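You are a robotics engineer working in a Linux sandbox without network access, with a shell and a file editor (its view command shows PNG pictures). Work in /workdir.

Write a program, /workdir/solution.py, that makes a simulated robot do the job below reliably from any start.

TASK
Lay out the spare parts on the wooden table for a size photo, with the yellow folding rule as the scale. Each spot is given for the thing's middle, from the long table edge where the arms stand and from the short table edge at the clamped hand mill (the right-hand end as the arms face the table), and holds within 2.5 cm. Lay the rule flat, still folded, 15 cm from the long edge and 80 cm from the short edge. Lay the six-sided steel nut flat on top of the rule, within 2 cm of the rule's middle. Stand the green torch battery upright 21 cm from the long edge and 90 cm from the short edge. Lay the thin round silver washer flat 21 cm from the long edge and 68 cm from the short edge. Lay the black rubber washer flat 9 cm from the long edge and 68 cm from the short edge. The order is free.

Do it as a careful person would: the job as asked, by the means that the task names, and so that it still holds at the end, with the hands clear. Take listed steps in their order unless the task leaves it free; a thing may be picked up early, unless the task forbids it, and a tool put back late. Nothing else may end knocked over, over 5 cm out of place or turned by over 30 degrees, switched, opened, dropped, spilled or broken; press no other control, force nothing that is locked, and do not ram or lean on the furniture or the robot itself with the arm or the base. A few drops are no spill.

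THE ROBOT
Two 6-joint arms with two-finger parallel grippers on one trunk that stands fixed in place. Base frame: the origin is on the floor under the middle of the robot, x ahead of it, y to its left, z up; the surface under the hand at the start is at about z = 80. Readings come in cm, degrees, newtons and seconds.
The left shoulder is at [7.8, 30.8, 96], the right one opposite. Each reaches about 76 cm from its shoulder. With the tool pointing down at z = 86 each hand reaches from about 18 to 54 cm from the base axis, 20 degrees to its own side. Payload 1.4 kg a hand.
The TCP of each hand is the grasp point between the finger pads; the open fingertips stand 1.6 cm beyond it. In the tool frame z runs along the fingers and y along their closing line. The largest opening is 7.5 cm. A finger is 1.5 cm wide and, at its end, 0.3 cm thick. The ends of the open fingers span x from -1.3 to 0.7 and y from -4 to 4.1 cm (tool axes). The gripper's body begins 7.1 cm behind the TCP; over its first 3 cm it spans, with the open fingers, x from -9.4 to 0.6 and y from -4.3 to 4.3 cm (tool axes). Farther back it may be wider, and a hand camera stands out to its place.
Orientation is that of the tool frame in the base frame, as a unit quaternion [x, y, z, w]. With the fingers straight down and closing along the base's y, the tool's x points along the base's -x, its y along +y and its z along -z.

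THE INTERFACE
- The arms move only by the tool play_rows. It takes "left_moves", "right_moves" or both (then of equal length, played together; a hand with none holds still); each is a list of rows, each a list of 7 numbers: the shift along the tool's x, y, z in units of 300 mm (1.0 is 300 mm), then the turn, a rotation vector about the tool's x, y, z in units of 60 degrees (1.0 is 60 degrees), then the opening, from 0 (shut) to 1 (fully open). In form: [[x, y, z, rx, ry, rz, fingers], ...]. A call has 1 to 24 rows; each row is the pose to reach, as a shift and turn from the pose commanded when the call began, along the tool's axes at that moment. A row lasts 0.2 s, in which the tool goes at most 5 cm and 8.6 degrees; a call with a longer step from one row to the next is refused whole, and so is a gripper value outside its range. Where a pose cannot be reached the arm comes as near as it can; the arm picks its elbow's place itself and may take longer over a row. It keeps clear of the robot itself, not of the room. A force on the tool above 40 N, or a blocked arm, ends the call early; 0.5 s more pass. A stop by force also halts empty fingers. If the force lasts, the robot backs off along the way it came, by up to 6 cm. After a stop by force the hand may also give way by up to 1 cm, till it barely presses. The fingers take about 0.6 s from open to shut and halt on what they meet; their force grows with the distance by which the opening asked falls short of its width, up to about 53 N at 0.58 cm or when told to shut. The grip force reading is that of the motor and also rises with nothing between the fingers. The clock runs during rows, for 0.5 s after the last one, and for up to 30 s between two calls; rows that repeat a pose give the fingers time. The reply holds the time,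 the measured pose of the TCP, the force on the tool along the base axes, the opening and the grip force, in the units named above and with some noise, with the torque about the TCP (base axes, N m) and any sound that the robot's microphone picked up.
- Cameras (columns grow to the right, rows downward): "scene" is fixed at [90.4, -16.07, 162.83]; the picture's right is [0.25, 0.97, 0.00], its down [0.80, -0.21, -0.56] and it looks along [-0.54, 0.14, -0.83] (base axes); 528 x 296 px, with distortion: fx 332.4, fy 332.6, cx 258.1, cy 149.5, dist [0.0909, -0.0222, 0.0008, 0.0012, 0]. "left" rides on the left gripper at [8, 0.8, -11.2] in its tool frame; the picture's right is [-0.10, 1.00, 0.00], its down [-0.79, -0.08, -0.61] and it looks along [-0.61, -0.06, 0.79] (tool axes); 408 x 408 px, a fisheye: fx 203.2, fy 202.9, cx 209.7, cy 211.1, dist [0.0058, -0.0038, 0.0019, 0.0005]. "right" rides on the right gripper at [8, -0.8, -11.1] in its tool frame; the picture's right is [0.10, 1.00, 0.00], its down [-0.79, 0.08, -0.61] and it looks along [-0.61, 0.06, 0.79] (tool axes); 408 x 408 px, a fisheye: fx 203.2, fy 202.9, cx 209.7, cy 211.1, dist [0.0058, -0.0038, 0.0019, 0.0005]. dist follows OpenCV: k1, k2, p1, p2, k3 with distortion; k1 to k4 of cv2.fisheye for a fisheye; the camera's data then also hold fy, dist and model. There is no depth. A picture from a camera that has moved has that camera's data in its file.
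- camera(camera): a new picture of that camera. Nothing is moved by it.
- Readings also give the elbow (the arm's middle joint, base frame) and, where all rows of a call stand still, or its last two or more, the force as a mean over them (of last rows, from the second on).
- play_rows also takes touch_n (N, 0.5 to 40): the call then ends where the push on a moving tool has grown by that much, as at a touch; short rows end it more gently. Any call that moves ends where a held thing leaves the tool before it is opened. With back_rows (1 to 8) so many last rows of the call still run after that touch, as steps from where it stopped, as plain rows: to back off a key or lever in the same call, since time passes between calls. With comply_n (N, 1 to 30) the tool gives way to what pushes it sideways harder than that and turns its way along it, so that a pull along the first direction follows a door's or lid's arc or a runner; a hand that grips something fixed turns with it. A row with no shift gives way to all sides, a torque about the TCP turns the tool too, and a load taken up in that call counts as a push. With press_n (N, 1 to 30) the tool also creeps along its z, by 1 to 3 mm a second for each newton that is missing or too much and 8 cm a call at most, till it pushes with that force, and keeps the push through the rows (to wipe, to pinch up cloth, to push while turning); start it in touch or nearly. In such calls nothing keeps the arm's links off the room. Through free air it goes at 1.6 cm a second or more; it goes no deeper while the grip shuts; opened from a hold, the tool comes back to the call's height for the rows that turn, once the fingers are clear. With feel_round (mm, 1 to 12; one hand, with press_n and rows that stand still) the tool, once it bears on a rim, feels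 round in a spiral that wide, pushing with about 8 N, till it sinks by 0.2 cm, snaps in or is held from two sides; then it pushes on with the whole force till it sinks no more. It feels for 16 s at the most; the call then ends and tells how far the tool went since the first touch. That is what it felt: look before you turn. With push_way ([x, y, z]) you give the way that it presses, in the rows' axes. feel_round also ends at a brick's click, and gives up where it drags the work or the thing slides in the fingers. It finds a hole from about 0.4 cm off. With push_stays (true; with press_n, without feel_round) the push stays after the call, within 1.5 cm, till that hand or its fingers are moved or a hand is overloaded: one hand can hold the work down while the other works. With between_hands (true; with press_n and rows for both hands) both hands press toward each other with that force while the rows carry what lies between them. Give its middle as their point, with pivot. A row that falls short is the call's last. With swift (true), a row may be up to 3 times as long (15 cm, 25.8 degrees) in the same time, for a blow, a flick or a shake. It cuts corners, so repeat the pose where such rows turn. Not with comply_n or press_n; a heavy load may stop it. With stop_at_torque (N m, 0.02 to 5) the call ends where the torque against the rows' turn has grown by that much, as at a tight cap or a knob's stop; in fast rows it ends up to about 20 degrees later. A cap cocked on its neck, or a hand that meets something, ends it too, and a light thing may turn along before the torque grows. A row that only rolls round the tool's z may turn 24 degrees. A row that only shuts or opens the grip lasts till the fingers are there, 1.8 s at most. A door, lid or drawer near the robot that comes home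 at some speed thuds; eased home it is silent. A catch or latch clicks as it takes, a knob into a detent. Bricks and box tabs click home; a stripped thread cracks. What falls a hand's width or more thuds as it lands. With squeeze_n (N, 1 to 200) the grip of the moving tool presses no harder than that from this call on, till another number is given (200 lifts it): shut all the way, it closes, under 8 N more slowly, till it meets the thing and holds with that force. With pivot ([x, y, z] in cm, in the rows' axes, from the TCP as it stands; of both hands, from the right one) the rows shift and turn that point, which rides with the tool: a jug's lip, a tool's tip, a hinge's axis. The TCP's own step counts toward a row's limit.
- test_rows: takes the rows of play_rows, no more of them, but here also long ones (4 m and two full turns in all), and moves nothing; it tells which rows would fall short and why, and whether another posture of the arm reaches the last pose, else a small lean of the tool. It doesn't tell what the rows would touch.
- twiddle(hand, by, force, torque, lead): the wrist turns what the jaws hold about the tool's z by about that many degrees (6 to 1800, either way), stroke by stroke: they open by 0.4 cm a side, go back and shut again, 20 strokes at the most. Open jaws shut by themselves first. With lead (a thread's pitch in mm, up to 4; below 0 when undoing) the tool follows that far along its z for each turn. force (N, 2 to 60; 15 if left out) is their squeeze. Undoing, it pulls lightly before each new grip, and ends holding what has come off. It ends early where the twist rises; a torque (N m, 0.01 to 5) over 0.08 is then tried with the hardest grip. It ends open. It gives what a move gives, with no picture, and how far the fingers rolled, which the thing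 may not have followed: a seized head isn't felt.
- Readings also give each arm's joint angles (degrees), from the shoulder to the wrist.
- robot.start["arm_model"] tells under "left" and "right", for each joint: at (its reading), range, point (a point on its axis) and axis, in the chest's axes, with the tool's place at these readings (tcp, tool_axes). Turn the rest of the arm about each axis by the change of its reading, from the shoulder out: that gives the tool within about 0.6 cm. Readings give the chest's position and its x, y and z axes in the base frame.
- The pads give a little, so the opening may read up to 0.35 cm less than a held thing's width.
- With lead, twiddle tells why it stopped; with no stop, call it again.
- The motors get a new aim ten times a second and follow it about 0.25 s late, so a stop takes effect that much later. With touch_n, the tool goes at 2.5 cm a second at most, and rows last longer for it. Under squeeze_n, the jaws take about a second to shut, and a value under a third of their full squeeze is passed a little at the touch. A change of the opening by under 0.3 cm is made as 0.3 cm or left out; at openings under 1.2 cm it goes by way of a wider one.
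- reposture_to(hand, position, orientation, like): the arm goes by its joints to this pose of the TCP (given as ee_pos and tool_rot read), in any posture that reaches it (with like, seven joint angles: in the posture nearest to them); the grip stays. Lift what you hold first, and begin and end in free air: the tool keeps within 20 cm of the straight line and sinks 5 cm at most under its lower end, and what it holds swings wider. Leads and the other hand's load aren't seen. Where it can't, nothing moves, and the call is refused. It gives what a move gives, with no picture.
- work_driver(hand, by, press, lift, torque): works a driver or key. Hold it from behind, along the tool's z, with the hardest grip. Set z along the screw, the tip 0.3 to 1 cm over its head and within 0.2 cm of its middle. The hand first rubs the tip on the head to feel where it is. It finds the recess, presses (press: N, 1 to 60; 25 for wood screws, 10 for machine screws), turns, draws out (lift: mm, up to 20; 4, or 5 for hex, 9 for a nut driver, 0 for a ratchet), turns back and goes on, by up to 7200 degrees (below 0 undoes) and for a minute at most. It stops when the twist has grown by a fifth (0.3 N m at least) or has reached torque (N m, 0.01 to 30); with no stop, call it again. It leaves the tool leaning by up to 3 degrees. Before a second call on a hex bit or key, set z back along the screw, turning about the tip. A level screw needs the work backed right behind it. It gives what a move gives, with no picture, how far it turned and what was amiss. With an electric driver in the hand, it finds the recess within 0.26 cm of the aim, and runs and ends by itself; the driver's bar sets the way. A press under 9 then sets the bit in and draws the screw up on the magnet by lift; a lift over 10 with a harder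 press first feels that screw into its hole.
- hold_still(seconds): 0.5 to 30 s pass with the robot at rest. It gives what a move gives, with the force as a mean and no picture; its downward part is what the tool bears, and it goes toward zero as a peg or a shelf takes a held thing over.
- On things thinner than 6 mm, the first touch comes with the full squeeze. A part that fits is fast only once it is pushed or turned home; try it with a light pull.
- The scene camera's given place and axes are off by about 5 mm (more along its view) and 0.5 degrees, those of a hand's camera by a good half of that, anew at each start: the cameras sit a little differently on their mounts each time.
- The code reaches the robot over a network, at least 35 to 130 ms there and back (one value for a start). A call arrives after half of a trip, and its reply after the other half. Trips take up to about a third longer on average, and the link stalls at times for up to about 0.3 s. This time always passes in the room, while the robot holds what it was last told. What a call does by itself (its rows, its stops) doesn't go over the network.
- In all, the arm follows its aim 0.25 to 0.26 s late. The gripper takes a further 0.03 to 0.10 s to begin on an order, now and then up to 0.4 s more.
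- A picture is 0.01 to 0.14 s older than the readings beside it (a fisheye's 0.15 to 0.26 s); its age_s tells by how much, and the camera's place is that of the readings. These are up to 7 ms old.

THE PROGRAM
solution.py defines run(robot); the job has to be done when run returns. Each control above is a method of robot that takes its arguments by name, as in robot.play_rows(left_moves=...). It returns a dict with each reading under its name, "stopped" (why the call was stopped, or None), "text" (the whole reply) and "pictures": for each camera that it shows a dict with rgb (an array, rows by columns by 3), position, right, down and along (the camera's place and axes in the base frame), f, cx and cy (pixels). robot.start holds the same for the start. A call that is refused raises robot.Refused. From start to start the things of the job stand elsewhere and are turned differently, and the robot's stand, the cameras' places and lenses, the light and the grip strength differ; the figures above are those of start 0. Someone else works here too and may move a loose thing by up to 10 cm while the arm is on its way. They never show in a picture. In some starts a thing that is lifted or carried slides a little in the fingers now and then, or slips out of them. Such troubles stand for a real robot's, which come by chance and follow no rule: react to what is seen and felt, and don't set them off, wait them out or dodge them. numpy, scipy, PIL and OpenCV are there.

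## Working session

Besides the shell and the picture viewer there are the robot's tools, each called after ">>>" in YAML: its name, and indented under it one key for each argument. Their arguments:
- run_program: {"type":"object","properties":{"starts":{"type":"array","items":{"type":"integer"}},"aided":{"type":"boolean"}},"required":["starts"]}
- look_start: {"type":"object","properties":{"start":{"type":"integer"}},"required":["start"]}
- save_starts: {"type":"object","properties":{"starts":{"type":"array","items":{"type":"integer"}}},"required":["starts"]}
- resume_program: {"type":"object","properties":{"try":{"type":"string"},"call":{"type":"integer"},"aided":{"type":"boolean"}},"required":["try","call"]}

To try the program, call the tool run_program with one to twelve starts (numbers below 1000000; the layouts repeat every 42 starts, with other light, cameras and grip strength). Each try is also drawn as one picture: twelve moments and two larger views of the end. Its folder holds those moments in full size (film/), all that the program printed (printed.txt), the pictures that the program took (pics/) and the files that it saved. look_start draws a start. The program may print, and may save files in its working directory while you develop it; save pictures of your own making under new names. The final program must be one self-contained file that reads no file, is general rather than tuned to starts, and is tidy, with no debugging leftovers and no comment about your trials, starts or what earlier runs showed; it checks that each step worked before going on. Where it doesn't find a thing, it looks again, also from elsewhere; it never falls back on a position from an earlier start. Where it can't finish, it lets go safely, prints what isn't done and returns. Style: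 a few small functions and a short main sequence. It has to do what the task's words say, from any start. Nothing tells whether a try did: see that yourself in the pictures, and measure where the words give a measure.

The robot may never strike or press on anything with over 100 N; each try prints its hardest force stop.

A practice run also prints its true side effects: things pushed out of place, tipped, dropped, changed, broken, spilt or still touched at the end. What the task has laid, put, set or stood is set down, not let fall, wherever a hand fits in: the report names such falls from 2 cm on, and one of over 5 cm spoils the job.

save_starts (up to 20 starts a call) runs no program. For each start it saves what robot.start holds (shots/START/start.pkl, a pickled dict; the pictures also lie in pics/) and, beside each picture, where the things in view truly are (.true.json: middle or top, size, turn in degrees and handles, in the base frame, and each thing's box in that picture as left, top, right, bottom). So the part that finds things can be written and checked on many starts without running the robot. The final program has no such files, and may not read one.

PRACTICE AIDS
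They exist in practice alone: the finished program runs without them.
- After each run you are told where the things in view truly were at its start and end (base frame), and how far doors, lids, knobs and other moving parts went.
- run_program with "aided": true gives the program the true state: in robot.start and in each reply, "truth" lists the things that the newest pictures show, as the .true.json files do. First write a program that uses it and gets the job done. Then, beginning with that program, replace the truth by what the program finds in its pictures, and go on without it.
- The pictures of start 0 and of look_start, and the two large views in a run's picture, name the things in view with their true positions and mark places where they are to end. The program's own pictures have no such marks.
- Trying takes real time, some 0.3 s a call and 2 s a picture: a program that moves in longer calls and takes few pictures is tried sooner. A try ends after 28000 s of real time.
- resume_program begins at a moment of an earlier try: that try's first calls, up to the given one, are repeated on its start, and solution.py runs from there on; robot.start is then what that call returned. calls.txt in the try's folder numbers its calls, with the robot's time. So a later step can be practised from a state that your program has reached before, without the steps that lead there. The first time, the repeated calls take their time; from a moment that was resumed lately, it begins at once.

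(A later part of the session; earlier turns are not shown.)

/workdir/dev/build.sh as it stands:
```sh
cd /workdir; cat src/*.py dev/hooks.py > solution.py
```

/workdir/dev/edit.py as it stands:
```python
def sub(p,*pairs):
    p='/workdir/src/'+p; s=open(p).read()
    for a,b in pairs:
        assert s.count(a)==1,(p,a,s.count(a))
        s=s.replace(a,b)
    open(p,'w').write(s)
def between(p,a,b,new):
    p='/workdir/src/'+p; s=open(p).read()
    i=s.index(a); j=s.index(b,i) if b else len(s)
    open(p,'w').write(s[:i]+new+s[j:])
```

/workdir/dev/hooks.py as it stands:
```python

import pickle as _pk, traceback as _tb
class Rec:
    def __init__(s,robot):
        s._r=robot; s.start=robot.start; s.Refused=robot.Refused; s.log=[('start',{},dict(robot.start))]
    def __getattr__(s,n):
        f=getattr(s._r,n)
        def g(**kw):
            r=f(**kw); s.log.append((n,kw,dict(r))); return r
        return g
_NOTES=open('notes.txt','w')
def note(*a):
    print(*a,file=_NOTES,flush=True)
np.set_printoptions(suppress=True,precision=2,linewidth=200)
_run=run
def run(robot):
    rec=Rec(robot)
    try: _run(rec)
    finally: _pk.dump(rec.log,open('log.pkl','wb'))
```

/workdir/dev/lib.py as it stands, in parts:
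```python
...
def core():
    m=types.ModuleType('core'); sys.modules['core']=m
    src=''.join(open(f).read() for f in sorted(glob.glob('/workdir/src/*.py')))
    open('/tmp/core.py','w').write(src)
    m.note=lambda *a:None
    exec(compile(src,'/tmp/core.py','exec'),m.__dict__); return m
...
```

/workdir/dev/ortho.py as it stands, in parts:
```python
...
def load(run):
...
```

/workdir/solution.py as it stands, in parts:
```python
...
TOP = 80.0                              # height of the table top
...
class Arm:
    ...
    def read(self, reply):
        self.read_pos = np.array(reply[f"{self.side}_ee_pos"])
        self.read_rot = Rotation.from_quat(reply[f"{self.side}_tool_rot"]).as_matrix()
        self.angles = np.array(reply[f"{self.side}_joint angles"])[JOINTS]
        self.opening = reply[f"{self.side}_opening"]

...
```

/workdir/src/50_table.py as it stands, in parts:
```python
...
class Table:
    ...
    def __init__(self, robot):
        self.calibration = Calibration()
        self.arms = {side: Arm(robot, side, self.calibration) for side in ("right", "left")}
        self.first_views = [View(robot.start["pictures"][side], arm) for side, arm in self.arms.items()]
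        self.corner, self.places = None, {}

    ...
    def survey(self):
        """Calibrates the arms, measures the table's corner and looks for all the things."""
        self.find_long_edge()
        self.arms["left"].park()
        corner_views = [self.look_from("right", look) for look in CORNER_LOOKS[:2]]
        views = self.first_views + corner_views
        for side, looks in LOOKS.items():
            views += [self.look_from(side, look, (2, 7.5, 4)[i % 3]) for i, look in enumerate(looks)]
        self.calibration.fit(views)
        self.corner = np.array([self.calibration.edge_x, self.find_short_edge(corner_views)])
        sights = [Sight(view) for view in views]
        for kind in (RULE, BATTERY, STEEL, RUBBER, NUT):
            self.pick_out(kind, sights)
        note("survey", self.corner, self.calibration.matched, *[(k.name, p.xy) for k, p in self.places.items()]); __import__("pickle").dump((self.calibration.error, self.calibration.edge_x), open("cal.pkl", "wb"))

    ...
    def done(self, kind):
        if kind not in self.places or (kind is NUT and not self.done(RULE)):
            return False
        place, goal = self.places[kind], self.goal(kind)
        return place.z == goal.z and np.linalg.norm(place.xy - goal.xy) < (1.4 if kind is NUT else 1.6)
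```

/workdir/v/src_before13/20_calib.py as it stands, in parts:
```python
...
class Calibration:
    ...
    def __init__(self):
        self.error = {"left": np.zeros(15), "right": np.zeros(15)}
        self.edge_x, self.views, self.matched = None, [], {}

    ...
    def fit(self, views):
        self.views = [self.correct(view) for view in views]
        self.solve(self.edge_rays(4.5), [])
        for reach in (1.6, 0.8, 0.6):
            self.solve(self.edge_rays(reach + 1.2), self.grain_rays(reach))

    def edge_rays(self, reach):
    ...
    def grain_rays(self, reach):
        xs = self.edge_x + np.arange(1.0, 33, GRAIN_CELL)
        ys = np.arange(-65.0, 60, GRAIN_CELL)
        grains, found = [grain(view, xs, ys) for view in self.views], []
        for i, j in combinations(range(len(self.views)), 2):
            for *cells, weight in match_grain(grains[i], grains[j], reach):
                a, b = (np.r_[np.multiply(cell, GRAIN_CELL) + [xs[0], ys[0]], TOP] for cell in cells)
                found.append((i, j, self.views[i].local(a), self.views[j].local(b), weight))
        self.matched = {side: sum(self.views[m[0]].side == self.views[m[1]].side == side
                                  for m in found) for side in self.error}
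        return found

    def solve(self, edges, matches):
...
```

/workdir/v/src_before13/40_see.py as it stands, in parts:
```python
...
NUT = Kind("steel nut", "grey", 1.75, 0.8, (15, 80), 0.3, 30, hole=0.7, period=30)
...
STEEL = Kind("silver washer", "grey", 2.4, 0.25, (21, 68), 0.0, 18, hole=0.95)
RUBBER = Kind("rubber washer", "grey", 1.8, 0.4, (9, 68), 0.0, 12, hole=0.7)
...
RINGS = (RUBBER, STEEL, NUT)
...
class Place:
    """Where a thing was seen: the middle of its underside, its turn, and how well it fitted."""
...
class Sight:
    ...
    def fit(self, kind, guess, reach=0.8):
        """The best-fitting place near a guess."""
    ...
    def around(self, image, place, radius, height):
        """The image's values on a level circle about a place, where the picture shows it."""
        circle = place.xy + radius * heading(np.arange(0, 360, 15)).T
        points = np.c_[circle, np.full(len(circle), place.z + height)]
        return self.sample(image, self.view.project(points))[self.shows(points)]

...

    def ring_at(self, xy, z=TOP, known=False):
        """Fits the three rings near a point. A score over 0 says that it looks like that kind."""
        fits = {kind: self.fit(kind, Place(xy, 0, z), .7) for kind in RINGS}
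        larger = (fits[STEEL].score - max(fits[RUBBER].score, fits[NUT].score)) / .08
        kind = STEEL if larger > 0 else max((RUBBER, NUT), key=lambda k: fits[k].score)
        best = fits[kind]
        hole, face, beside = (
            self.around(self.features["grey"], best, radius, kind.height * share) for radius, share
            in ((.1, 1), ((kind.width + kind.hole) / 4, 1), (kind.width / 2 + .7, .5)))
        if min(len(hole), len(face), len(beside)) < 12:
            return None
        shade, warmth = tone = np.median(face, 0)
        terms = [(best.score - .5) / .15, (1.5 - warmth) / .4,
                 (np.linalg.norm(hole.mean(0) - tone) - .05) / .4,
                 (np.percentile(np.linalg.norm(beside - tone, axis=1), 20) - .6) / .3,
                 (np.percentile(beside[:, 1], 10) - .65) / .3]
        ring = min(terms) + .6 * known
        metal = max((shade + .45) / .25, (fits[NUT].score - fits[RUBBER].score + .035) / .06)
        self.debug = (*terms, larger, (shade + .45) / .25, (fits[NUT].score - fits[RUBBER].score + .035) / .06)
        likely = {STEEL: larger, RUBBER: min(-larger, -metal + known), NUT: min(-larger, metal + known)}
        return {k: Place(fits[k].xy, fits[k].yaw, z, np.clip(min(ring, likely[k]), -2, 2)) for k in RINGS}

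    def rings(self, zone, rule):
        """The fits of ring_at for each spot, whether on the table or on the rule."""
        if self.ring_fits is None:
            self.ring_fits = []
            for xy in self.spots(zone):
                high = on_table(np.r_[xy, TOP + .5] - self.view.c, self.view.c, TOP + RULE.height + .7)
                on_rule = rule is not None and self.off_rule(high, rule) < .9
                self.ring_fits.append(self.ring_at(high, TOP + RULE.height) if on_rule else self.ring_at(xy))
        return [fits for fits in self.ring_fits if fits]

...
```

```bash
cd /workdir/dev; python - <<'E'
from edit import *
sub('20_calib.py',
('''        for reach in (1.6, 0.8, 0.6):
            self.solve(self.edge_rays(reach + 1.2), self.grain_rays(reach))
''','''        for reach in (1.6, 3.2, 1.6, 0.8):      # the wide pass ties one arm to the other
            self.solve(self.edge_rays(2.5), self.grain_rays(reach))
'''),
("self.edge_x, self.views, self.matched = None, [], {}","self.edge_x, self.views = None, []"),
('''        self.matched = {side: sum(self.views[m[0]].side == self.views[m[1]].side == side
                                  for m in found) for side in self.error}
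''','''        note("  grain", reach, len(found), sum(self.views[m[0]].side != self.views[m[1]].side for m in found))
'''))
sub('50_table.py',
("self.corner, self.calibration.matched, ","self.corner, "),
("< (1.4 if kind is NUT else 1.6)","< 1.4"))
sub('40_see.py',
('''        self.debug = (*terms, larger, (shade + .45) / .25, (fits[NUT].score - fits[RUBBER].score + .035) / .06)
''','''        note(keep=(self, (*terms, larger, (shade + .45) / .25, (fits[NUT].score - fits[RUBBER].score + .035) / .06)))
'''))
s=open('hooks.py').read().replace('''def note(*a):
''','''def note(*a,keep=None):
    if keep: keep[0].debug=keep[1]; return
''');open('hooks.py','w').write(s)
s=open('lib.py').read().replace("m.note=lambda *a:None","m.note=lambda *a,keep=None:keep and setattr(keep[0],'debug',keep[1])");open('lib.py','w').write(s)
E
cat > final.sh <<'E'
cd /workdir; cat src/*.py | grep -v '^ *note(' > solution.py
E
python - <<'E'
import glob,pickle,numpy as np,re
N=['folding rule','torch battery','steel washer','tap washer','large nut']
for d in sorted(glob.glob('/workdir/runs/0*')):
    try: log=pickle.load(open(d+'/log.pkl','rb')); notes=open(d+'/notes.txt').read()
    except Exception: continue
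    tr=[(int(a),b) for a,b in re.findall(r'TRANSFER (\d+) (\w+ ?\w*?) (?:left|right)',notes)]
    last={};done=False
    for i,(n,kw,r) in enumerate(log):
        T={t['name']:np.array(t['centre']) for t in r.get('truth',[]) if t['name'] in N}
        for k,c in T.items():
            hands=[np.array(q[s+'_ee_pos']) for _,_,q in log[max(0,i-3):i+1] if 'left_ee_pos' in q for s in ('left','right')]
            if k in last and np.linalg.norm(c-last[k])>1.2 and abs(c[2]-last[k][2])<.05 and hands and not done:
                dist=min(np.linalg.norm(h-last[k]) for h in hands)
                if dist>3.5: print(d[-11:],i,k,'hand at %.0f'%dist,'target',[b for a,b in tr if a<=i][-1:]); done=True
            last[k]=c
E
```

```text
008_start12 29 tap washer hand at 6 target []
/009_start1 69 torch battery hand at 9 target ['battery']
009_start22 48 tap washer hand at 6 target ['rubber washer']
/009_start7 62 tap washer hand at 6 target ['rubber washer']
/011_start2 33 steel washer hand at 8 target ['silver washer']
/012_start6 29 tap washer hand at 6 target ['rubber washer']
/012_start8 50 steel washer hand at 6 target ['silver washer']
013_start13 50 steel washer hand at 6 target ['silver washer']
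013_start14 122 torch battery hand at 4 target ['battery']
013_start17 29 tap washer hand at 6 target ['rubber washer']
016_start11 69 steel washer hand at 8 target ['silver washer']
016_start14 129 torch battery hand at 4 target ['battery']
016_start19 45 tap washer hand at 7 target ['rubber washer']
016_start25 41 tap washer hand at 7 target ['rubber washer']
```

```bash
cd /workdir/dev; grep -h "^confirm.*steel nut" ../runs/01[236]*/notes.txt | python -c "
import sys,numpy as np
a=np.array([[float(x) for x in l.rsplit('[',1)[1].split(']')[0].split()] for l in sys.stdin if len(l.rsplit('[',1)[1].split())>=8])
np.set_printoptions(suppress=True,precision=2); print(len(a)); print(np.sort(a,0)[:6])"
for k in "rubber washer" "silver washer"; do grep -h "^confirm.*$k" ../runs/01[236]*/notes.txt | python -c "
import sys,numpy as np
a=np.array([[float(x) for x in l.rsplit('[',1)[1].split(']')[0].split()] for l in sys.stdin if len(l.rsplit('[',1)[1].split())>=8 and 'array' in l])
np.set_printoptions(suppress=True,precision=2); print(len(a)); print(np.sort(a,0)[:3]); print(np.sort(a,0)[-2:])"; done; grep -h "SEARCH" ../runs/01[36]*/notes.txt | wc -l; grep "SEARCH" -B1 ../runs/016*/notes.txt | cut -c9-170
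```

```text
107
[[-0.35 -2.26  0.53 -1.47 -0.26 -5.41 -5.74 -0.33]
 [ 0.8   1.74  2.03  0.55 -0.14 -5.3  -5.67 -0.14]
 [ 0.88  1.74  2.1   0.6   0.02 -4.97 -5.65 -0.13]
 [ 0.92  1.79  2.31  0.66  0.07 -4.81 -5.59 -0.13]
 [ 0.98  1.79  2.36  0.85  0.21 -4.77 -5.4  -0.12]
 [ 1.    1.93  2.37  1.02  0.27 -4.76 -5.33 -0.11]]
103
[[-2.27 -0.78 -0.04 -1.42 -0.32 -4.94 -8.18 -1.49]
 [-2.13 -0.64 -0.01 -1.37  0.65 -4.8  -7.71 -1.4 ]
 [-1.86 -0.64  0.07 -1.3   0.84 -4.57 -7.43 -1.34]]
[[ 2.61  3.69  3.91  5.06  4.17 -0.04 -0.75  0.79]
 [ 2.62  3.75  4.07  5.1   4.19  0.06  0.37  0.98]]
105
[[-2.49 -0.35 -0.04 -1.61 -2.42 -1.39 -5.81 -0.49]
 [-2.22 -0.29 -0.02 -1.45  0.49 -0.41 -5.77 -0.2 ]
 [-2.09  0.26  0.04 -1.33  0.54 -0.15 -5.57 -0.16]]
[[2.39 4.13 4.37 3.33 3.7  4.3  5.1  1.14]
 [2.54 4.13 4.49 3.43 3.84 4.58 5.15 1.19]]
6
016_start11/notes.txt-confirm 70 silver washer [(array([ 54.73, -20.16]), 0, -1.49, 0.0)] [-2.09  0.26 -0.04 -1.61  2.52  0.02  1.44  0.4 ]
016_start11/notes.txt:SEARCH silver washer [ 55.26 -20.59]

016_start19/notes.txt-confirm 46 rubber washer [(array([ 45.69, -17.97]), 0, -1.67, 0.0)] [-2.27 -0.64  0.13 -1.3   1.38  0.06 -2.39  0.72]
016_start19/notes.txt:SEARCH rubber washer [ 46.23 -18.69]

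016_start25/notes.txt-confirm 43 rubber washer [(array([35.54, -2.28]), 0, -1.53, 0.0)] [-2.13 -0.06 -0.01 -1.2   1.78 -0.45  0.37  0.41]
016_start25/notes.txt:SEARCH rubber washer [34.94 -2.97]
```

```bash
cd /workdir/dev; python - <<'E'
from edit import *
between('40_see.py','    def ring_at(','    def rings(','''    def ring_at(self, xy, z=TOP, known=False):
        """Fits the three rings near a point. A score over 0 says that it looks like that kind,
        lying flat; less is asked of its colours where a ring is known to be."""
        fits = {kind: self.fit(kind, Place(xy, 0, z), .7) for kind in RINGS}
        larger = (fits[STEEL].score - max(fits[RUBBER].score, fits[NUT].score)) / .08
        kind = STEEL if larger > 0 else max((RUBBER, NUT), key=lambda k: fits[k].score)
        best = fits[kind]
        hole, face, beside = (
            self.around(self.features["grey"], best, radius, kind.height * share) for radius, share
            in ((.1, 1), ((kind.width + kind.hole) / 4, 1), (kind.width / 2 + .7, .5)))
        if min(len(hole), len(face), len(beside)) < 12:
            return None
        shade, warmth = tone = np.median(face, 0)
        pierced = (np.linalg.norm(hole.mean(0) - tone) - .05) / .4
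        stands_out = (np.percentile(np.linalg.norm(beside - tone, axis=1), 20) - .6) / .3
        on_wood = (np.percentile(beside[:, 1], 10) - .65) / .3
        ring = min((best.score - .5) / .15, (1.5 - warmth) / .4, pierced, stands_out, on_wood)
        metal = max((shade + .45) / .25, (fits[NUT].score - fits[RUBBER].score + .035) / .06)
        note(keep=(self, ((best.score - .5) / .15, (1.5 - warmth) / .4, pierced, stands_out, on_wood, larger, (shade + .45) / .25, (fits[NUT].score - fits[RUBBER].score + .035) / .06)))
        likely = {STEEL: larger, RUBBER: min(-larger, known - metal),
                  NUT: min(-larger, known + metal, pierced - known)}
        return {k: replace(fits[k], score=np.clip(min(ring + .6 * known, likely[k]), -2, 2))
                for k in RINGS}

''')
E
sh build.sh; python -c "import ast;ast.parse(open('../solution.py').read())"
```

```text
(no output)
```

>>> run_program:
  starts: [27,28,29,30,43,44,53,54,56,58,64,68]
  aided: true

```text
start 27: the program ran to its end; ended at 220 s after 176 calls; force stops 0; side effects: none; picture: runs/017_start27/film.png
truly, at the start (base frame, cm): folding rule middle [50.0, 13.0, 80.1], turned 150.0 degrees; work table middle [77.5, -3.0, 40.0], turned 90.0 degrees; large nut middle [61.4, -22.6, 80.4], turned 89.0 degrees; torch battery middle [53.2, 26.6, 83.0], turned 14.0 degrees; steel washer middle [39.9, -30.6, 80.1], turned 22.0 degrees; tap washer middle [36.8, -34.7, 80.2], turned -5.0 degrees; striped table cloth middle [55.9, 64.8, 80.1], its own corners [[71.3, 56.7, 80.1], [71.1, 57.5, 80.3], [41.3, 57.2, 80.2], [41.2, 57.4, 80.1]], 54% lying open; last rule leg middle [50.0, 13.0, 81.5], turned to 0.0 degrees (shut 0.0, open 180.0); fourth rule leg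 middle [50.0, 13.0, 81.2], turned to 0.0 degrees (shut 0.0, open 180.0); third rule leg middle [50.0, 13.0, 80.8], turned to -0.0 degrees (shut 0.0, open 180.0); second rule leg middle [50.0, 13.0, 80.5], turned to -0.0 degrees (shut 0.0, open 180.0)
truly, at the end (base frame, cm): folding rule middle [50.5, -3.1, 80.1], turned 180.0 degrees; work table middle [77.5, -3.0, 40.0], turned 90.0 degrees; large nut middle [50.1, -3.5, 82.1], turned 86.0 degrees; torch battery middle [55.6, 7.3, 83.0], turned -7.0 degrees; steel washer middle [56.5, -15.0, 80.1], turned 40.0 degrees; tap washer middle [44.3, -15.1, 80.2], turned 35.0 degrees; last rule leg middle [50.5, -3.1, 81.5], turned to 0.0 degrees (shut 0.0, open 180.0); fourth rule leg middle [50.5, -3.1, 81.2], turned to 0.0 degrees (shut 0.0, open 180.0); third rule leg middle [50.5, -3.1, 80.8], turned to 0.0 degrees (shut 0.0, open 180.0); second rule leg middle [50.5, -3.1, 80.5], turned to 0.0 degrees (shut 0.0, open 180.0); yellow dishcloth middle [68.3, 33.9, 81.9], its own corners [[64.0, 23.9, 80.1], [71.6, 33.8, 80.1], [67.3, 43.8, 80.1], [73.2, 32.0, 83.5]], 37% lying open; water jug middle [50.7, -70.9, 88.5], turned -70.0 degrees
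truly, parts that move: last rule leg turns from 0 (shut) to 180 (open) degrees: 0 at the start, 0 to 0 on the way, 0 at the end; fourth rule leg turns from 0 (shut) to 180 (open) degrees: 0 at the start, 0 to 0 on the way, 0 at the end; third rule leg turns from 0 (shut) to 180 (open) degrees: -0 at the start, -0 to -0 on the way, 0 at the end; second rule leg turns from 0 (shut) to 180 (open) degrees: -0 at the start, -0 to -0 on the way, 0 at the end
All five things are in place.

start 28: the program ran to its end; ended at 301 s after 213 calls; force stops 0; side effects: none; picture: runs/017_start28/film.png
truly, at the start (base frame, cm): folding rule middle [45.0, 8.0, 80.1], turned 150.0 degrees; work table middle [72.5, -8.0, 40.0], turned 90.0 degrees; large nut middle [48.7, -38.2, 80.4], turned 28.0 degrees; torch battery middle [46.0, 22.6, 83.0], turned 43.0 degrees; steel washer middle [40.1, -20.7, 80.1], turned 172.0 degrees; tap washer middle [31.1, -16.9, 80.2], turned -103.0 degrees; striped table cloth middle [50.9, 59.8, 80.1], its own corners [[66.3, 51.7, 80.1], [66.1, 52.5, 80.3], [36.3, 52.2, 80.2], [36.2, 52.4, 80.1]], 54% lying open; last rule leg middle [45.0, 8.0, 81.5], turned to 0.0 degrees (shut 0.0, open 180.0); yellow dishcloth middle [63.3, 28.9, 81.9], its own corners [[59.0, 18.9, 80.1], [66.6, 28.8, 80.1], [62.3, 38.8, 80.1], [68.2, 27.0, 83.5]], 37% lying open; fourth rule leg middle [45.0, 8.0, 81.2], turned to 0.0 degrees (shut 0.0, open 180.0); third rule leg middle [45.0, 8.0, 80.8], turned to -0.0 degrees (shut 0.0, open 180.0); second rule leg middle [45.0, 8.0, 80.5], turned to -0.0 degrees (shut 0.0, open 180.0); half lime middle [67.0, -38.0, 80.9], turned 90.0 degrees; flat bread roll middle [68.9, -14.3, 82.3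]
truly, at the end (base frame, cm): folding rule middle [45.0, 8.0, 80.1], turned 150.0 degrees; work table middle [72.5, -8.0, 40.0], turned 90.0 degrees; large nut middle [48.7, -38.2, 80.4], turned 28.0 degrees; torch battery middle [46.0, 22.6, 83.0], turned 43.0 degrees; steel washer middle [40.1, -20.7, 80.1], turned 172.0 degrees; tap washer middle [31.1, -16.9, 80.2], turned -103.0 degrees; last rule leg middle [45.0, 8.0, 81.5], turned to 0.0 degrees (shut 0.0, open 180.0); fourth rule leg middle [45.0, 8.0, 81.2], turned to 0.0 degrees (shut 0.0, open 180.0); third rule leg middle [45.0, 8.0, 80.8], turned to -0.0 degrees (shut 0.0, open 180.0); second rule leg middle [45.0, 8.0, 80.5], turned to -0.0 degrees (shut 0.0, open 180.0); yellow dishcloth middle [63.3, 28.9, 81.9], its own corners [[59.0, 18.9, 80.1], [66.6, 28.8, 80.1], [62.3, 38.8, 80.1], [68.2, 27.0, 83.5]], 37% lying open; striped table cloth middle [50.9, 59.8, 80.1], its own corners [[66.3, 51.7, 80.1], [66.1, 52.5, 80.3], [36.3, 52.2, 80.2], [36.2, 52.4, 80.1]], 54% lying open; half lime middle [67.0, -38.0, 80.9], turned 90.0 degrees; half lime middle [67.0, -43.0, 80.9], turned 90.0 degrees
truly, parts that move: last rule leg turns from 0 (shut) to 180 (open) degrees: 0 at the start, 0 to 0 on the way, 0 at the end; fourth rule leg turns from 0 (shut) to 180 (open) degrees: 0 at the start, 0 to 0 on the way, 0 at the end; third rule leg turns from 0 (shut) to 180 (open) degrees: -0 at the start, -0 to -0 on the way, -0 at the end; second rule leg turns from 0 (shut) to 180 (open) degrees: -0 at the start, -0 to -0 on the way, -0 at the end; lime squeezer handle turns from 0 (shut) to 115 (open) degrees: -0 at the start, -0 to -0 on the way, -0 at the end
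Trouble: the rubber washer is nowhere in sight
Trouble: the rubber washer is nowhere in sight
Trouble: the rubber washer is nowhere in sight
Not done: the rubber washer isn't in place; the silver washer isn't in place; the folding rule isn't in place; the battery isn't in place; the steel nut isn't in place

start 29: the program ran to its end; ended at 305 s after 226 calls; force stops 0; side effects: none; picture: runs/017_start29/film.png
truly, at the start (base frame, cm): folding rule middle [45.0, 13.0, 80.1], turned 150.0 degrees; work table middle [72.5, -3.0, 40.0], turned 90.0 degrees; large nut middle [41.2, -15.1, 80.4], turned 178.0 degrees; torch battery middle [41.4, 23.7, 83.0], turned -107.0 degrees; steel washer middle [39.4, -12.2, 80.1], turned 109.0 degrees; tap washer middle [52.8, -22.9, 80.2], turned 165.0 degrees; striped table cloth middle [50.9, 64.8, 80.1], its own corners [[66.3, 56.7, 80.1], [66.1, 57.5, 80.3], [36.3, 57.2, 80.2], [36.2, 57.4, 80.1]], 54% lying open; last rule leg middle [45.0, 13.0, 81.5], turned to 0.0 degrees (shut 0.0, open 180.0); fourth rule leg middle [45.0, 13.0, 81.2], turned to 0.0 degrees (shut 0.0, open 180.0); third rule leg middle [45.0, 13.0, 80.8], turned to -0.0 degrees (shut 0.0, open 180.0); second rule leg middle [45.0, 13.0, 80.5], turned to -0.0 degrees (shut 0.0, open 180.0); yellow dishcloth middle [63.3, 33.9, 81.9], its own corners [[59.0, 23.9, 80.1], [66.6, 33.8, 80.1], [62.3, 43.8, 80.1], [68.2, 32.0, 83.5]], 37% lying open
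truly, at the end (base frame, cm): folding rule middle [45.4, -2.5, 80.1], turned -180.0 degrees; work table middle [72.5, -3.0, 40.0], turned 90.0 degrees; large nut middle [45.1, -2.5, 82.1], turned 153.0 degrees; torch battery middle [50.8, 7.6, 83.0], turned -124.0 degrees; steel washer middle [51.2, -14.7, 80.1], turned -33.0 degrees; tap washer middle [39.3, -14.8, 80.2], turned -154.0 degrees; yellow dishcloth middle [63.3, 33.9, 81.9], its own corners [[59.0, 23.9, 80.1], [66.6, 33.8, 80.1], [62.3, 43.8, 80.1], [68.2, 32.0, 83.5]], 37% lying open; last rule leg middle [45.4, -2.5, 81.5], turned to 0.0 degrees (shut 0.0, open 180.0); fourth rule leg middle [45.4, -2.5, 81.2], turned to 0.0 degrees (shut 0.0, open 180.0); third rule leg middle [45.4, -2.5, 80.8], turned to 0.0 degrees (shut 0.0, open 180.0); second rule leg middle [45.4, -2.5, 80.5], turned to 0.0 degrees (shut 0.0, open 180.0); water jug middle [45.7, -70.9, 88.5], turned -70.0 degrees; half lime middle [67.0, -33.0, 80.9], turned 90.0 degrees; striped table cloth middle [50.9, 64.8, 80.1], its own corners [[66.3, 56.7, 80.1], [66.1, 57.5, 80.3], [36.3, 57.2, 80.2], [36.2, 57.4, 80.1]], 54% lying open; half lime middle [67.0, -38.0, 80.9], turned 90.0 degrees; spoon middle [65.0, -50.0, 80.3], turned -170.0 degrees
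truly, parts that move: last rule leg turns from 0 (shut) to 180 (open) degrees: 0 at the start, 0 to 0.4 on the way, 0 at the end; fourth rule leg turns from 0 (shut) to 180 (open) degrees: 0 at the start, 0 to 0.5 on the way, 0 at the end; third rule leg turns from 0 (shut) to 180 (open) degrees: -0 at the start, -0 to 0.6 on the way, 0 at the end; second rule leg turns from 0 (shut) to 180 (open) degrees: -0 at the start, -0 to 3.5 on the way, 0 at the end
All five things are in place.

start 30: the program ran to its end; ended at 232 s after 174 calls; force stops 0; side effects: none; picture: runs/017_start30/film.png
truly, at the start (base frame, cm): folding rule middle [50.0, 13.0, 80.1], turned 150.0 degrees; work table middle [77.5, -3.0, 40.0], turned 90.0 degrees; large nut middle [57.1, -27.7, 80.4], turned 137.0 degrees; torch battery middle [42.1, 23.8, 83.0], turned -80.0 degrees; steel washer middle [54.8, -34.9, 80.1], turned 93.0 degrees; tap washer middle [44.5, -8.6, 80.2], turned 78.0 degrees; striped table cloth middle [55.9, 64.8, 80.1], its own corners [[71.3, 56.7, 80.1], [71.1, 57.5, 80.3], [41.3, 57.2, 80.2], [41.2, 57.4, 80.1]], 54% lying open; last rule leg middle [50.0, 13.0, 81.5], turned to 0.0 degrees (shut 0.0, open 180.0); fourth rule leg middle [50.0, 13.0, 81.2], turned to 0.0 degrees (shut 0.0, open 180.0); third rule leg middle [50.0, 13.0, 80.8], turned to -0.0 degrees (shut 0.0, open 180.0); second rule leg middle [50.0, 13.0, 80.5], turned to -0.0 degrees (shut 0.0, open 180.0)
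truly, at the end (base frame, cm): folding rule middle [50.4, -3.2, 80.1], turned 180.0 degrees; work table middle [77.5, -3.0, 40.0], turned 90.0 degrees; large nut middle [50.2, -3.2, 82.1], turned 151.0 degrees; torch battery middle [55.7, 7.4, 83.0], turned -96.0 degrees; steel washer middle [56.6, -14.8, 80.1], turned 125.0 degrees; tap washer middle [44.5, -14.8, 80.2], turned 70.0 degrees; last rule leg middle [50.4, -3.2, 81.5], turned to 0.0 degrees (shut 0.0, open 180.0); fourth rule leg middle [50.4, -3.2, 81.2], turned to 0.0 degrees (shut 0.0, open 180.0); third rule leg middle [50.4, -3.2, 80.8], turned to 0.0 degrees (shut 0.0, open 180.0); second rule leg middle [50.4, -3.2, 80.5], turned to 0.0 degrees (shut 0.0, open 180.0); yellow dishcloth middle [68.3, 33.9, 81.9], its own corners [[64.0, 23.9, 80.1], [71.6, 33.8, 80.1], [67.3, 43.8, 80.1], [73.2, 32.0, 83.5]], 37% lying open; water jug middle [50.7, -70.9, 88.5], turned -70.0 degrees
truly, parts that move: last rule leg turns from 0 (shut) to 180 (open) degrees: 0 at the start, 0 to 0 on the way, 0 at the end; fourth rule leg turns from 0 (shut) to 180 (open) degrees: 0 at the start, 0 to 0 on the way, 0 at the end; third rule leg turns from 0 (shut) to 180 (open) degrees: -0 at the start, -0 to -0 on the way, 0 at the end; second rule leg turns from 0 (shut) to 180 (open) degrees: -0 at the start, -0 to -0 on the way, 0 at the end
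All five things are in place.

start 43: the program ran to its end; ended at 251 s after 191 calls; force stops 0; side effects: none; picture: runs/017_start43/film.png
truly, at the start (base frame, cm): folding rule middle [45.0, 8.0, 80.1], turned 150.0 degrees; work table middle [72.5, -8.0, 40.0], turned 90.0 degrees; large nut middle [53.7, -16.7, 80.4], turned -41.0 degrees; torch battery middle [52.5, 29.4, 83.0], turned 42.0 degrees; steel washer middle [57.0, -35.1, 80.1], turned 51.0 degrees; tap washer middle [43.6, -36.8, 80.2], turned 107.0 degrees; striped table cloth middle [50.9, 59.8, 80.1], its own corners [[66.4, 51.7, 80.1], [66.1, 52.5, 80.3], [36.3, 52.2, 80.2], [36.2, 52.4, 80.1]], 54% lying open; last rule leg middle [45.0, 8.0, 81.5], turned to 0.0 degrees (shut 0.0, open 180.0); fourth rule leg middle [45.0, 8.0, 81.2], turned to 0.0 degrees (shut 0.0, open 180.0); third rule leg middle [45.0, 8.0, 80.8], turned to -0.0 degrees (shut 0.0, open 180.0); second rule leg middle [45.0, 8.0, 80.5], turned to -0.0 degrees (shut 0.0, open 180.0); yellow dishcloth middle [63.3, 28.9, 81.9], its own corners [[59.0, 18.9, 80.1], [66.6, 28.8, 80.1], [62.3, 38.8, 80.1], [68.2, 27.0, 83.5]], 37% lying open; flat bread roll middle [68.9, -14.3, 82.3]; half lime middle [67.0, -38.0, 80.9], turned 90.0 degrees; bread plate middle [69.0, -14.0, 80.9], turned 90.0 degrees
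truly, at the end (base frame, cm): folding rule middle [45.4, -8.0, 80.1], turned 179.0 degrees; work table middle [72.5, -8.0, 40.0], turned 90.0 degrees; large nut middle [45.4, -8.0, 82.1], turned -62.0 degrees; torch battery middle [50.5, 2.4, 83.0], turned 10.0 degrees; steel washer middle [51.2, -20.1, 80.1], turned 69.0 degrees; tap washer middle [39.4, -20.0, 80.2], turned 127.0 degrees; last rule leg middle [45.4, -7.9, 81.5], turned to 0.1 degrees (shut 0.0, open 180.0); fourth rule leg middle [45.4, -8.0, 81.2], turned to 0.0 degrees (shut 0.0, open 180.0); third rule leg middle [45.4, -8.0, 80.8], turned to 0.1 degrees (shut 0.0, open 180.0); second rule leg middle [45.4, -8.0, 80.5], turned to 0.0 degrees (shut 0.0, open 180.0); yellow dishcloth middle [63.3, 28.9, 81.9], its own corners [[59.0, 18.9, 80.1], [66.6, 28.8, 80.1], [62.3, 38.8, 80.1], [68.2, 27.0, 83.5]], 37% lying open; striped table cloth middle [50.9, 59.8, 80.1], its own corners [[66.4, 51.7, 80.1], [66.1, 52.5, 80.3], [36.3, 52.2, 80.2], [36.2, 52.4, 80.1]], 54% lying open; half lime middle [67.0, -38.0, 80.9], turned 90.0 degrees; half lime middle [67.0, -43.0, 80.9], turned 90.0 degrees
truly, parts that move: last rule leg turns from 0 (shut) to 180 (open) degrees: 0 at the start, 0 to 0.1 on the way, 0.1 at the end; fourth rule leg turns from 0 (shut) to 180 (open) degrees: 0 at the start, 0 to 0 on the way, 0 at the end; third rule leg turns from 0 (shut) to 180 (open) degrees: -0 at the start, -0 to 0.1 on the way, 0.1 at the end; second rule leg turns from 0 (shut) to 180 (open) degrees: -0 at the start, -0 to -0 on the way, 0 at the end; citrus press ram slides from 0 (shut) to 47 (open) mm: 0 at the start, 0 to 0 on the way, 0 at the end; lime squeezer handle turns from 0 (shut) to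 115 (open) degrees: -0 at the start, -0 to -0 on the way, -0 at the end
All five things are in place.

start 44: the program ran to its end; ended at 239 s after 191 calls; force stops 0; side effects: none; picture: runs/017_start44/film.png
truly, at the start (base frame, cm): folding rule middle [50.0, 13.0, 80.1], turned 150.0 degrees; work table middle [77.5, -3.0, 40.0], turned 90.0 degrees; large nut middle [60.3, -15.5, 80.4], turned -100.0 degrees; torch battery middle [52.8, 25.0, 83.0], turned 85.0 degrees; steel washer middle [43.7, -13.0, 80.1], turned -73.0 degrees; tap washer middle [52.1, -10.2, 80.2], turned 94.0 degrees; striped table cloth middle [55.9, 64.8, 80.1], its own corners [[71.3, 56.7, 80.1], [71.1, 57.5, 80.3], [41.3, 57.2, 80.2], [41.2, 57.4, 80.1]], 54% lying open; last rule leg middle [50.0, 13.0, 81.5], turned to 0.0 degrees (shut 0.0, open 180.0); fourth rule leg middle [50.0, 13.0, 81.2], turned to 0.0 degrees (shut 0.0, open 180.0); third rule leg middle [50.0, 13.0, 80.8], turned to -0.0 degrees (shut 0.0, open 180.0); second rule leg middle [50.0, 13.0, 80.5], turned to -0.0 degrees (shut 0.0, open 180.0)
truly, at the end (base frame, cm): folding rule middle [50.1, -3.2, 80.1], turned 172.0 degrees; work table middle [77.5, -3.0, 40.0], turned 90.0 degrees; large nut middle [50.2, -3.1, 82.1], turned -92.0 degrees; torch battery middle [55.6, 7.2, 83.0], turned 67.0 degrees; steel washer middle [56.4, -14.9, 80.1], turned -81.0 degrees; tap washer middle [44.5, -14.9, 80.2], turned 93.0 degrees; last rule leg middle [50.1, -3.2, 81.5], turned to 0.0 degrees (shut 0.0, open 180.0); fourth rule leg middle [50.1, -3.2, 81.2], turned to 0.0 degrees (shut 0.0, open 180.0); third rule leg middle [50.1, -3.2, 80.8], turned to 0.0 degrees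 (shut 0.0, open 180.0); second rule leg middle [50.1, -3.2, 80.5], turned to 0.0 degrees (shut 0.0, open 180.0); yellow dishcloth middle [68.3, 33.9, 81.9], its own corners [[64.0, 23.9, 80.1], [71.6, 33.8, 80.1], [67.3, 43.8, 80.1], [73.2, 32.0, 83.5]], 37% lying open; water jug middle [50.7, -70.9, 88.5], turned -70.0 degrees
truly, parts that move: last rule leg turns from 0 (shut) to 180 (open) degrees: 0 at the start, 0 to 0 on the way, 0 at the end; fourth rule leg turns from 0 (shut) to 180 (open) degrees: 0 at the start, 0 to 0 on the way, 0 at the end; third rule leg turns from 0 (shut) to 180 (open) degrees: -0 at the start, -0 to -0 on the way, 0 at the end; second rule leg turns from 0 (shut) to 180 (open) degrees: -0 at the start, -0 to -0 on the way, 0 at the end
All five things are in place.

start 53: the program ran to its end; ended at 237 s after 184 calls; force stops 0; side effects: none; picture: runs/017_start53/film.png
truly, at the start (base frame, cm): folding rule middle [55.0, 13.0, 80.1], turned 150.0 degrees; work table middle [82.5, -3.0, 40.0], turned 90.0 degrees; large nut middle [55.4, -27.8, 80.4], turned 33.0 degrees; torch battery middle [47.0, 27.4, 83.0], turned 176.0 degrees; steel washer middle [55.2, -20.8, 80.1], turned 123.0 degrees; tap washer middle [45.5, -11.3, 80.2], turned 120.0 degrees; last rule leg middle [55.0, 13.0, 81.5], turned to 0.0 degrees (shut 0.0, open 180.0); fourth rule leg middle [55.0, 13.0, 81.2], turned to 0.0 degrees (shut 0.0, open 180.0); third rule leg middle [55.0, 13.0, 80.8], turned to -0.0 degrees (shut 0.0, open 180.0); second rule leg middle [55.0, 13.0, 80.5], turned to -0.0 degrees (shut 0.0, open 180.0); striped table cloth middle [60.9, 64.8, 80.1], its own corners [[76.3, 56.7, 80.1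], [76.1, 57.5, 80.3], [46.3, 57.2, 80.2], [46.2, 57.4, 80.1]], 54% lying open
truly, at the end (base frame, cm): folding rule middle [55.0, -3.0, 80.1], turned 172.0 degrees; work table middle [82.5, -3.0, 40.0], turned 90.0 degrees; large nut middle [54.8, -3.3, 82.1], turned 29.0 degrees; torch battery middle [60.3, 7.6, 83.0], turned 173.0 degrees; steel washer middle [61.4, -14.7, 80.1], turned 124.0 degrees; tap washer middle [49.3, -14.6, 80.2], turned 115.0 degrees; last rule leg middle [55.0, -3.0, 81.5], turned to 0.0 degrees (shut 0.0, open 180.0); fourth rule leg middle [55.0, -3.0, 81.2], turned to 0.0 degrees (shut 0.0, open 180.0)
truly, parts that move: last rule leg turns from 0 (shut) to 180 (open) degrees: 0 at the start, 0 to 0 on the way, 0 at the end; fourth rule leg turns from 0 (shut) to 180 (open) degrees: 0 at the start, 0 to 0 on the way, 0 at the end; third rule leg turns from 0 (shut) to 180 (open) degrees: -0 at the start, -0 to -0 on the way, 0 at the end; second rule leg turns from 0 (shut) to 180 (open) degrees: -0 at the start, -0 to -0 on the way, 0 at the end
All five things are in place.

start 54: the program ran to its end; ended at 246 s after 192 calls; force stops 0; side effects: none; picture: runs/017_start54/film.png
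truly, at the start (base frame, cm): work table middle [82.5, -3.0, 40.0], turned 90.0 degrees; large nut middle [64.6, -22.0, 80.4], turned -82.0 degrees; torch battery middle [45.8, 30.8, 83.0], turned 130.0 degrees; steel washer middle [45.2, -29.8, 80.1], turned 175.0 degrees; tap washer middle [58.1, -19.2, 80.2], turned -75.0 degrees; last rule leg middle [55.0, 13.0, 81.5], turned to 0.0 degrees (shut 0.0, open 180.0); fourth rule leg middle [55.0, 13.0, 81.2], turned to 0.0 degrees (shut 0.0, open 180.0); third rule leg middle [55.0, 13.0, 80.8], turned to -0.0 degrees (shut 0.0, open 180.0); striped table cloth middle [60.9, 64.8, 80.1], its own corners [[76.4, 56.7, 80.1], [76.1, 57.5, 80.3], [46.3, 57.2, 80.2], [46.2, 57.4, 80.1]], 54% lying open
truly, at the end (base frame, cm): folding rule middle [55.7, -3.5, 80.1], turned 150.0 degrees; work table middle [82.5, -3.0, 40.0], turned 90.0 degrees; large nut middle [55.3, -3.6, 82.1], turned -110.0 degrees; torch battery middle [60.3, 7.3, 83.0], turned 106.0 degrees; steel washer middle [61.7, -15.1, 80.1], turned -168.0 degrees; tap washer middle [49.5, -15.2, 80.2], turned -67.0 degrees; last rule leg middle [55.7, -3.5, 81.5], turned to 0.0 degrees (shut 0.0, open 180.0); fourth rule leg middle [55.7, -3.5, 81.2], turned to 0.0 degrees (shut 0.0, open 180.0); third rule leg middle [55.7, -3.5, 80.8], turned to 0.0 degrees (shut 0.0, open 180.0); second rule leg middle [55.7, -3.5, 80.5], turned to 0.0 degrees (shut 0.0, open 180.0)
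truly, parts that move: last rule leg turns from 0 (shut) to 180 (open) degrees: 0 at the start, 0 to 0 on the way, 0 at the end; fourth rule leg turns from 0 (shut) to 180 (open) degrees: 0 at the start, 0 to 0.1 on the way, 0 at the end; third rule leg turns from 0 (shut) to 180 (open) degrees: -0 at the start, -0 to -0 on the way, 0 at the end; second rule leg turns from 0 (shut) to 180 (open) degrees: -0 at the start, -0 to -0 on the way, 0 at the end
All five things are in place.

start 56: the program ran to its end; ended at 240 s after 181 calls; force stops 0; side effects: none; picture: runs/017_start56/film.png
truly, at the start (base frame, cm): folding rule middle [55.0, 13.0, 80.1], turned 150.0 degrees; work table middle [82.5, -3.0, 40.0], turned 90.0 degrees; large nut middle [49.9, -9.7, 80.4], turned -50.0 degrees; torch battery middle [48.0, 31.9, 83.0], turned 54.0 degrees; steel washer middle [46.8, -34.5, 80.1], turned -109.0 degrees; tap washer middle [59.3, -23.7, 80.2], turned -122.0 degrees; striped table cloth middle [60.9, 64.8, 80.1], its own corners [[76.3, 56.7, 80.1], [76.1, 57.5, 80.3], [46.3, 57.2, 80.2], [46.2, 57.4, 80.1]], 54% lying open
truly, at the end (base frame, cm): folding rule middle [55.4, -3.0, 80.1], turned 172.0 degrees; work table middle [82.5, -3.0, 40.0], turned 90.0 degrees; large nut middle [55.3, -3.0, 82.1], turned -92.0 degrees; torch battery middle [60.9, 7.3, 83.0], turned 29.0 degrees; steel washer middle [61.5, -14.8, 80.1], turned -88.0 degrees; tap washer middle [49.1, -15.1, 80.2], turned -110.0 degrees; last rule leg middle [55.4, -3.0, 81.5], turned to 0.1 degrees (shut 0.0, open 180.0); fourth rule leg middle [55.4, -3.0, 81.2], turned to 0.0 degrees (shut 0.0, open 180.0)
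truly, parts that move: last rule leg turns from 0 (shut) to 180 (open) degrees: 0 at the start, 0 to 0.1 on the way, 0.1 at the end; fourth rule leg turns from 0 (shut) to 180 (open) degrees: 0 at the start, 0 to 0 on the way, 0 at the end; third rule leg turns from 0 (shut) to 180 (open) degrees: -0 at the start, -0 to 0.1 on the way, 0 at the end; second rule leg turns from 0 (shut) to 180 (open) degrees: -0 at the start, -0 to 0.1 on the way, 0 at the end
All five things are in place.

start 58: the program ran to its end; ended at 236 s after 186 calls; force stops 0; side effects: none; picture: runs/017_start58/film.png
truly, at the start (base frame, cm): folding rule middle [45.0, 13.0, 80.1], turned 150.0 degrees; work table middle [72.5, -3.0, 40.0], turned 90.0 degrees; large nut middle [40.9, -16.5, 80.4], turned 35.0 degrees; torch battery middle [47.8, 27.8, 83.0], turned -129.0 degrees; steel washer middle [36.9, -31.1, 80.1], turned 96.0 degrees; tap washer middle [46.5, -31.4, 80.2], turned 172.0 degrees; striped table cloth middle [50.9, 64.8, 80.1], its own corners [[66.3, 56.7, 80.1], [66.1, 57.5, 80.3], [36.3, 57.2, 80.2], [36.2, 57.4, 80.1]], 54% lying open; last rule leg middle [45.0, 13.0, 81.5], turned to 0.0 degrees (shut 0.0, open 180.0); fourth rule leg middle [45.0, 13.0, 81.2], turned to 0.0 degrees (shut 0.0, open 180.0); third rule leg middle [45.0, 13.0, 80.8], turned to -0.0 degrees (shut 0.0, open 180.0); second rule leg middle [45.0, 13.0, 80.5], turned to -0.0 degrees (shut 0.0, open 180.0); yellow dishcloth middle [63.3, 33.9, 81.9], its own corners [[59.0, 23.9, 80.1], [66.6, 33.8, 80.1], [62.3, 43.8, 80.1], [68.2, 32.0, 83.5]], 37% lying open; flat bread roll middle [68.9, -9.3, 82.3]
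truly, at the end (base frame, cm): folding rule middle [45.5, -3.0, 80.1], turned -173.0 degrees; work table middle [72.5, -3.0, 40.0], turned 90.0 degrees; large nut middle [45.1, -3.1, 82.1], turned 31.0 degrees; torch battery middle [51.2, 7.1, 83.0], turned -153.0 degrees; steel washer middle [51.3, -15.0, 80.1], turned 155.0 degrees; tap washer middle [39.4, -14.8, 80.2], turned -159.0 degrees; yellow dishcloth middle [63.3, 33.9, 81.9], its own corners [[59.0, 23.9, 80.1], [66.6, 33.8, 80.1], [62.3, 43.8, 80.1], [68.2, 32.0, 83.5]], 37% lying open; last rule leg middle [45.5, -2.9, 81.5], turned to 0.2 degrees (shut 0.0, open 180.0); fourth rule leg middle [45.5, -3.0, 81.2], turned to 0.0 degrees (shut 0.0, open 180.0); third rule leg middle [45.5, -3.0, 80.8], turned to 0.2 degrees (shut 0.0, open 180.0); second rule leg middle [45.5, -3.0, 80.5], turned to 0.0 degrees (shut 0.0, open 180.0); water jug middle [45.7, -70.9, 88.5], turned -70.0 degrees; half lime middle [67.0, -33.0, 80.9], turned 90.0 degrees; striped table cloth middle [50.9, 64.8, 80.1], its own corners [[66.3, 56.7, 80.1], [66.1, 57.5, 80.3], [36.3, 57.2, 80.2], [36.2, 57.4, 80.1]], 54% lying open; half lime middle [67.0, -38.0, 80.9], turned 90.0 degrees; spoon middle [65.0, -50.0, 80.3], turned -170.0 degrees
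truly, parts that move: last rule leg turns from 0 (shut) to 180 (open) degrees: 0 at the start, 0 to 0.2 on the way, 0.2 at the end; fourth rule leg turns from 0 (shut) to 180 (open) degrees: 0 at the start, 0 to 0 on the way, 0 at the end; third rule leg turns from 0 (shut) to 180 (open) degrees: -0 at the start, -0 to 0.2 on the way, 0.2 at the end; second rule leg turns from 0 (shut) to 180 (open) degrees: -0 at the start, -0 to -0 on the way, 0 at the end
All five things are in place.

start 64: the program ran to its end; ended at 241 s after 191 calls; force stops 0; side effects: none; picture: runs/017_start64/film.png
truly, at the start (base frame, cm): folding rule middle [45.0, 18.0, 80.1], turned 150.0 degrees; work table middle [72.5, 2.0, 40.0], turned 90.0 degrees; large nut middle [46.5, -1.6, 80.4], turned -135.0 degrees; torch battery middle [47.6, 32.2, 83.0], turned -115.0 degrees; steel washer middle [36.6, -11.6, 80.1], turned 26.0 degrees; tap washer middle [47.7, -20.2, 80.2], turned -178.0 degrees; last rule leg middle [45.0, 18.0, 81.5], turned to 0.0 degrees (shut 0.0, open 180.0); fourth rule leg middle [45.0, 18.0, 81.2], turned to 0.0 degrees (shut 0.0, open 180.0); third rule leg middle [45.0, 18.0, 80.8], turned to -0.0 degrees (shut 0.0, open 180.0); second rule leg middle [45.0, 18.0, 80.5], turned to -0.0 degrees (shut 0.0, open 180.0); teaspoon middle [65.0, 17.0, 80.3], turned 170.0 degrees
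truly, at the end (base frame, cm): folding rule middle [45.3, 2.4, 80.1], turned -165.0 degrees; work table middle [72.5, 2.0, 40.0], turned 90.0 degrees; large nut middle [45.7, 2.1, 82.1], turned -50.0 degrees; torch battery middle [50.8, 12.4, 83.0], turned -135.0 degrees; steel washer middle [51.1, -9.5, 80.1], turned 25.0 degrees; tap washer middle [39.2, -9.6, 80.2], turned -159.0 degrees; water jug middle [45.7, -66.0, 88.5], turned -70.0 degrees; yellow dishcloth middle [63.3, 38.9, 81.9], its own corners [[59.0, 28.9, 80.1], [66.6, 38.8, 80.1], [62.3, 48.8, 80.1], [68.2, 37.0, 83.5]], 37% lying open; last rule leg middle [45.3, 2.5, 81.5], turned to 0.0 degrees (shut 0.0, open 180.0); fourth rule leg middle [45.3, 2.5, 81.2], turned to 0.0 degrees (shut 0.0, open 180.0); third rule leg middle [45.3, 2.5, 80.8], turned to 0.3 degrees (shut 0.0, open 180.0); second rule leg middle [45.3, 2.4, 80.5], turned to 0.0 degrees (shut 0.0, open 180.0); spoon middle [65.0, -45.0, 80.3], turned -170.0 degrees; half lime middle [67.0, -33.0, 80.9], turned 90.0 degrees; half lime middle [67.0, -28.0, 80.9], turned 90.0 degrees; teaspoon middle [65.0, 17.0, 80.3], turned 170.0 degrees
truly, parts that move: last rule leg turns from 0 (shut) to 180 (open) degrees: 0 at the start, 0 to 0.1 on the way, 0 at the end; fourth rule leg turns from 0 (shut) to 180 (open) degrees: 0 at the start, 0 to 0.7 on the way, 0 at the end; third rule leg turns from 0 (shut) to 180 (open) degrees: -0 at the start, -0 to 0.3 on the way, 0.3 at the end; second rule leg turns from 0 (shut) to 180 (open) degrees: -0 at the start, -0 to 0.5 on the way, 0 at the end
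All five things are in place.

start 68: the program ran to its end; ended at 314 s after 252 calls; force stops 0; side effects: none; picture: runs/017_start68/film.png
truly, at the start (base frame, cm): folding rule middle [45.0, 13.0, 80.1], turned 150.0 degrees; work table middle [72.5, -3.0, 40.0], turned 90.0 degrees; large nut middle [53.0, -6.8, 80.4], turned 158.0 degrees; torch battery middle [43.5, 29.8, 83.0], turned -85.0 degrees; steel washer middle [41.6, -15.4, 80.1], turned -144.0 degrees; tap washer middle [50.5, -17.7, 80.2], turned -50.0 degrees; striped table cloth middle [50.9, 64.8, 80.1], its own corners [[66.3, 56.7, 80.1], [66.1, 57.5, 80.3], [36.3, 57.2, 80.2], [36.2, 57.4, 80.1]], 54% lying open; last rule leg middle [45.0, 13.0, 81.5], turned to 0.0 degrees (shut 0.0, open 180.0); fourth rule leg middle [45.0, 13.0, 81.2], turned to 0.0 degrees (shut 0.0, open 180.0); third rule leg middle [45.0, 13.0, 80.8], turned to -0.0 degrees (shut 0.0, open 180.0); second rule leg middle [45.0, 13.0, 80.5], turned to -0.0 degrees (shut 0.0, open 180.0); yellow dishcloth middle [63.3, 33.9, 81.9], its own corners [[59.0, 23.9, 80.1], [66.6, 33.8, 80.1], [62.3, 43.8, 80.1], [68.2, 32.0, 83.5]], 37% lying open; flat bread roll middle [68.9, -9.3, 82.3]
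truly, at the end (base frame, cm): folding rule middle [45.5, -3.1, 80.1], turned -173.0 degrees; work table middle [72.5, -3.0, 40.0], turned 90.0 degrees; large nut middle [45.6, -3.5, 82.1], turned 123.0 degrees; torch battery middle [50.8, 7.3, 83.0], turned -112.0 degrees; steel washer middle [51.7, -14.8, 80.1], turned -160.0 degrees; tap washer middle [39.2, -15.3, 80.2], turned 24.0 degrees; yellow dishcloth middle [63.3, 33.9, 81.9], its own corners [[59.0, 23.9, 80.1], [66.6, 33.8, 80.1], [62.3, 43.8, 80.1], [68.2, 32.0, 83.5]], 37% lying open; last rule leg middle [45.5, -3.1, 81.5], turned to 0.0 degrees (shut 0.0, open 180.0); fourth rule leg middle [45.5, -3.1, 81.2], turned to 0.0 degrees (shut 0.0, open 180.0); third rule leg middle [45.5, -3.1, 80.8], turned to 0.1 degrees (shut 0.0, open 180.0); second rule leg middle [45.5, -3.1, 80.5], turned to 0.0 degrees (shut 0.0, open 180.0); water jug middle [45.7, -70.9, 88.5], turned -70.0 degrees; half lime middle [67.0, -33.0, 80.9], turned 90.0 degrees; spoon middle [65.0, -50.0, 80.3], turned -170.0 degrees; half lime middle [67.0, -38.0, 80.9], turned 90.0 degrees; striped table cloth middle [50.9, 64.8, 80.1], its own corners [[66.3, 56.7, 80.1], [66.1, 57.5, 80.3], [36.3, 57.2, 80.2], [36.2, 57.4, 80.1]], 54% lying open
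truly, parts that move: last rule leg turns from 0 (shut) to 180 (open) degrees: 0 at the start, 0 to 0.4 on the way, 0 at the end; fourth rule leg turns from 0 (shut) to 180 (open) degrees: 0 at the start, 0 to 0.2 on the way, 0 at the end; third rule leg turns from 0 (shut) to 180 (open) degrees: -0 at the start, -0 to 0.1 on the way, 0.1 at the end; second rule leg turns from 0 (shut) to 180 (open) degrees: -0 at the start, -0 to 1 on the way, 0 at the end
All five things are in place.
```

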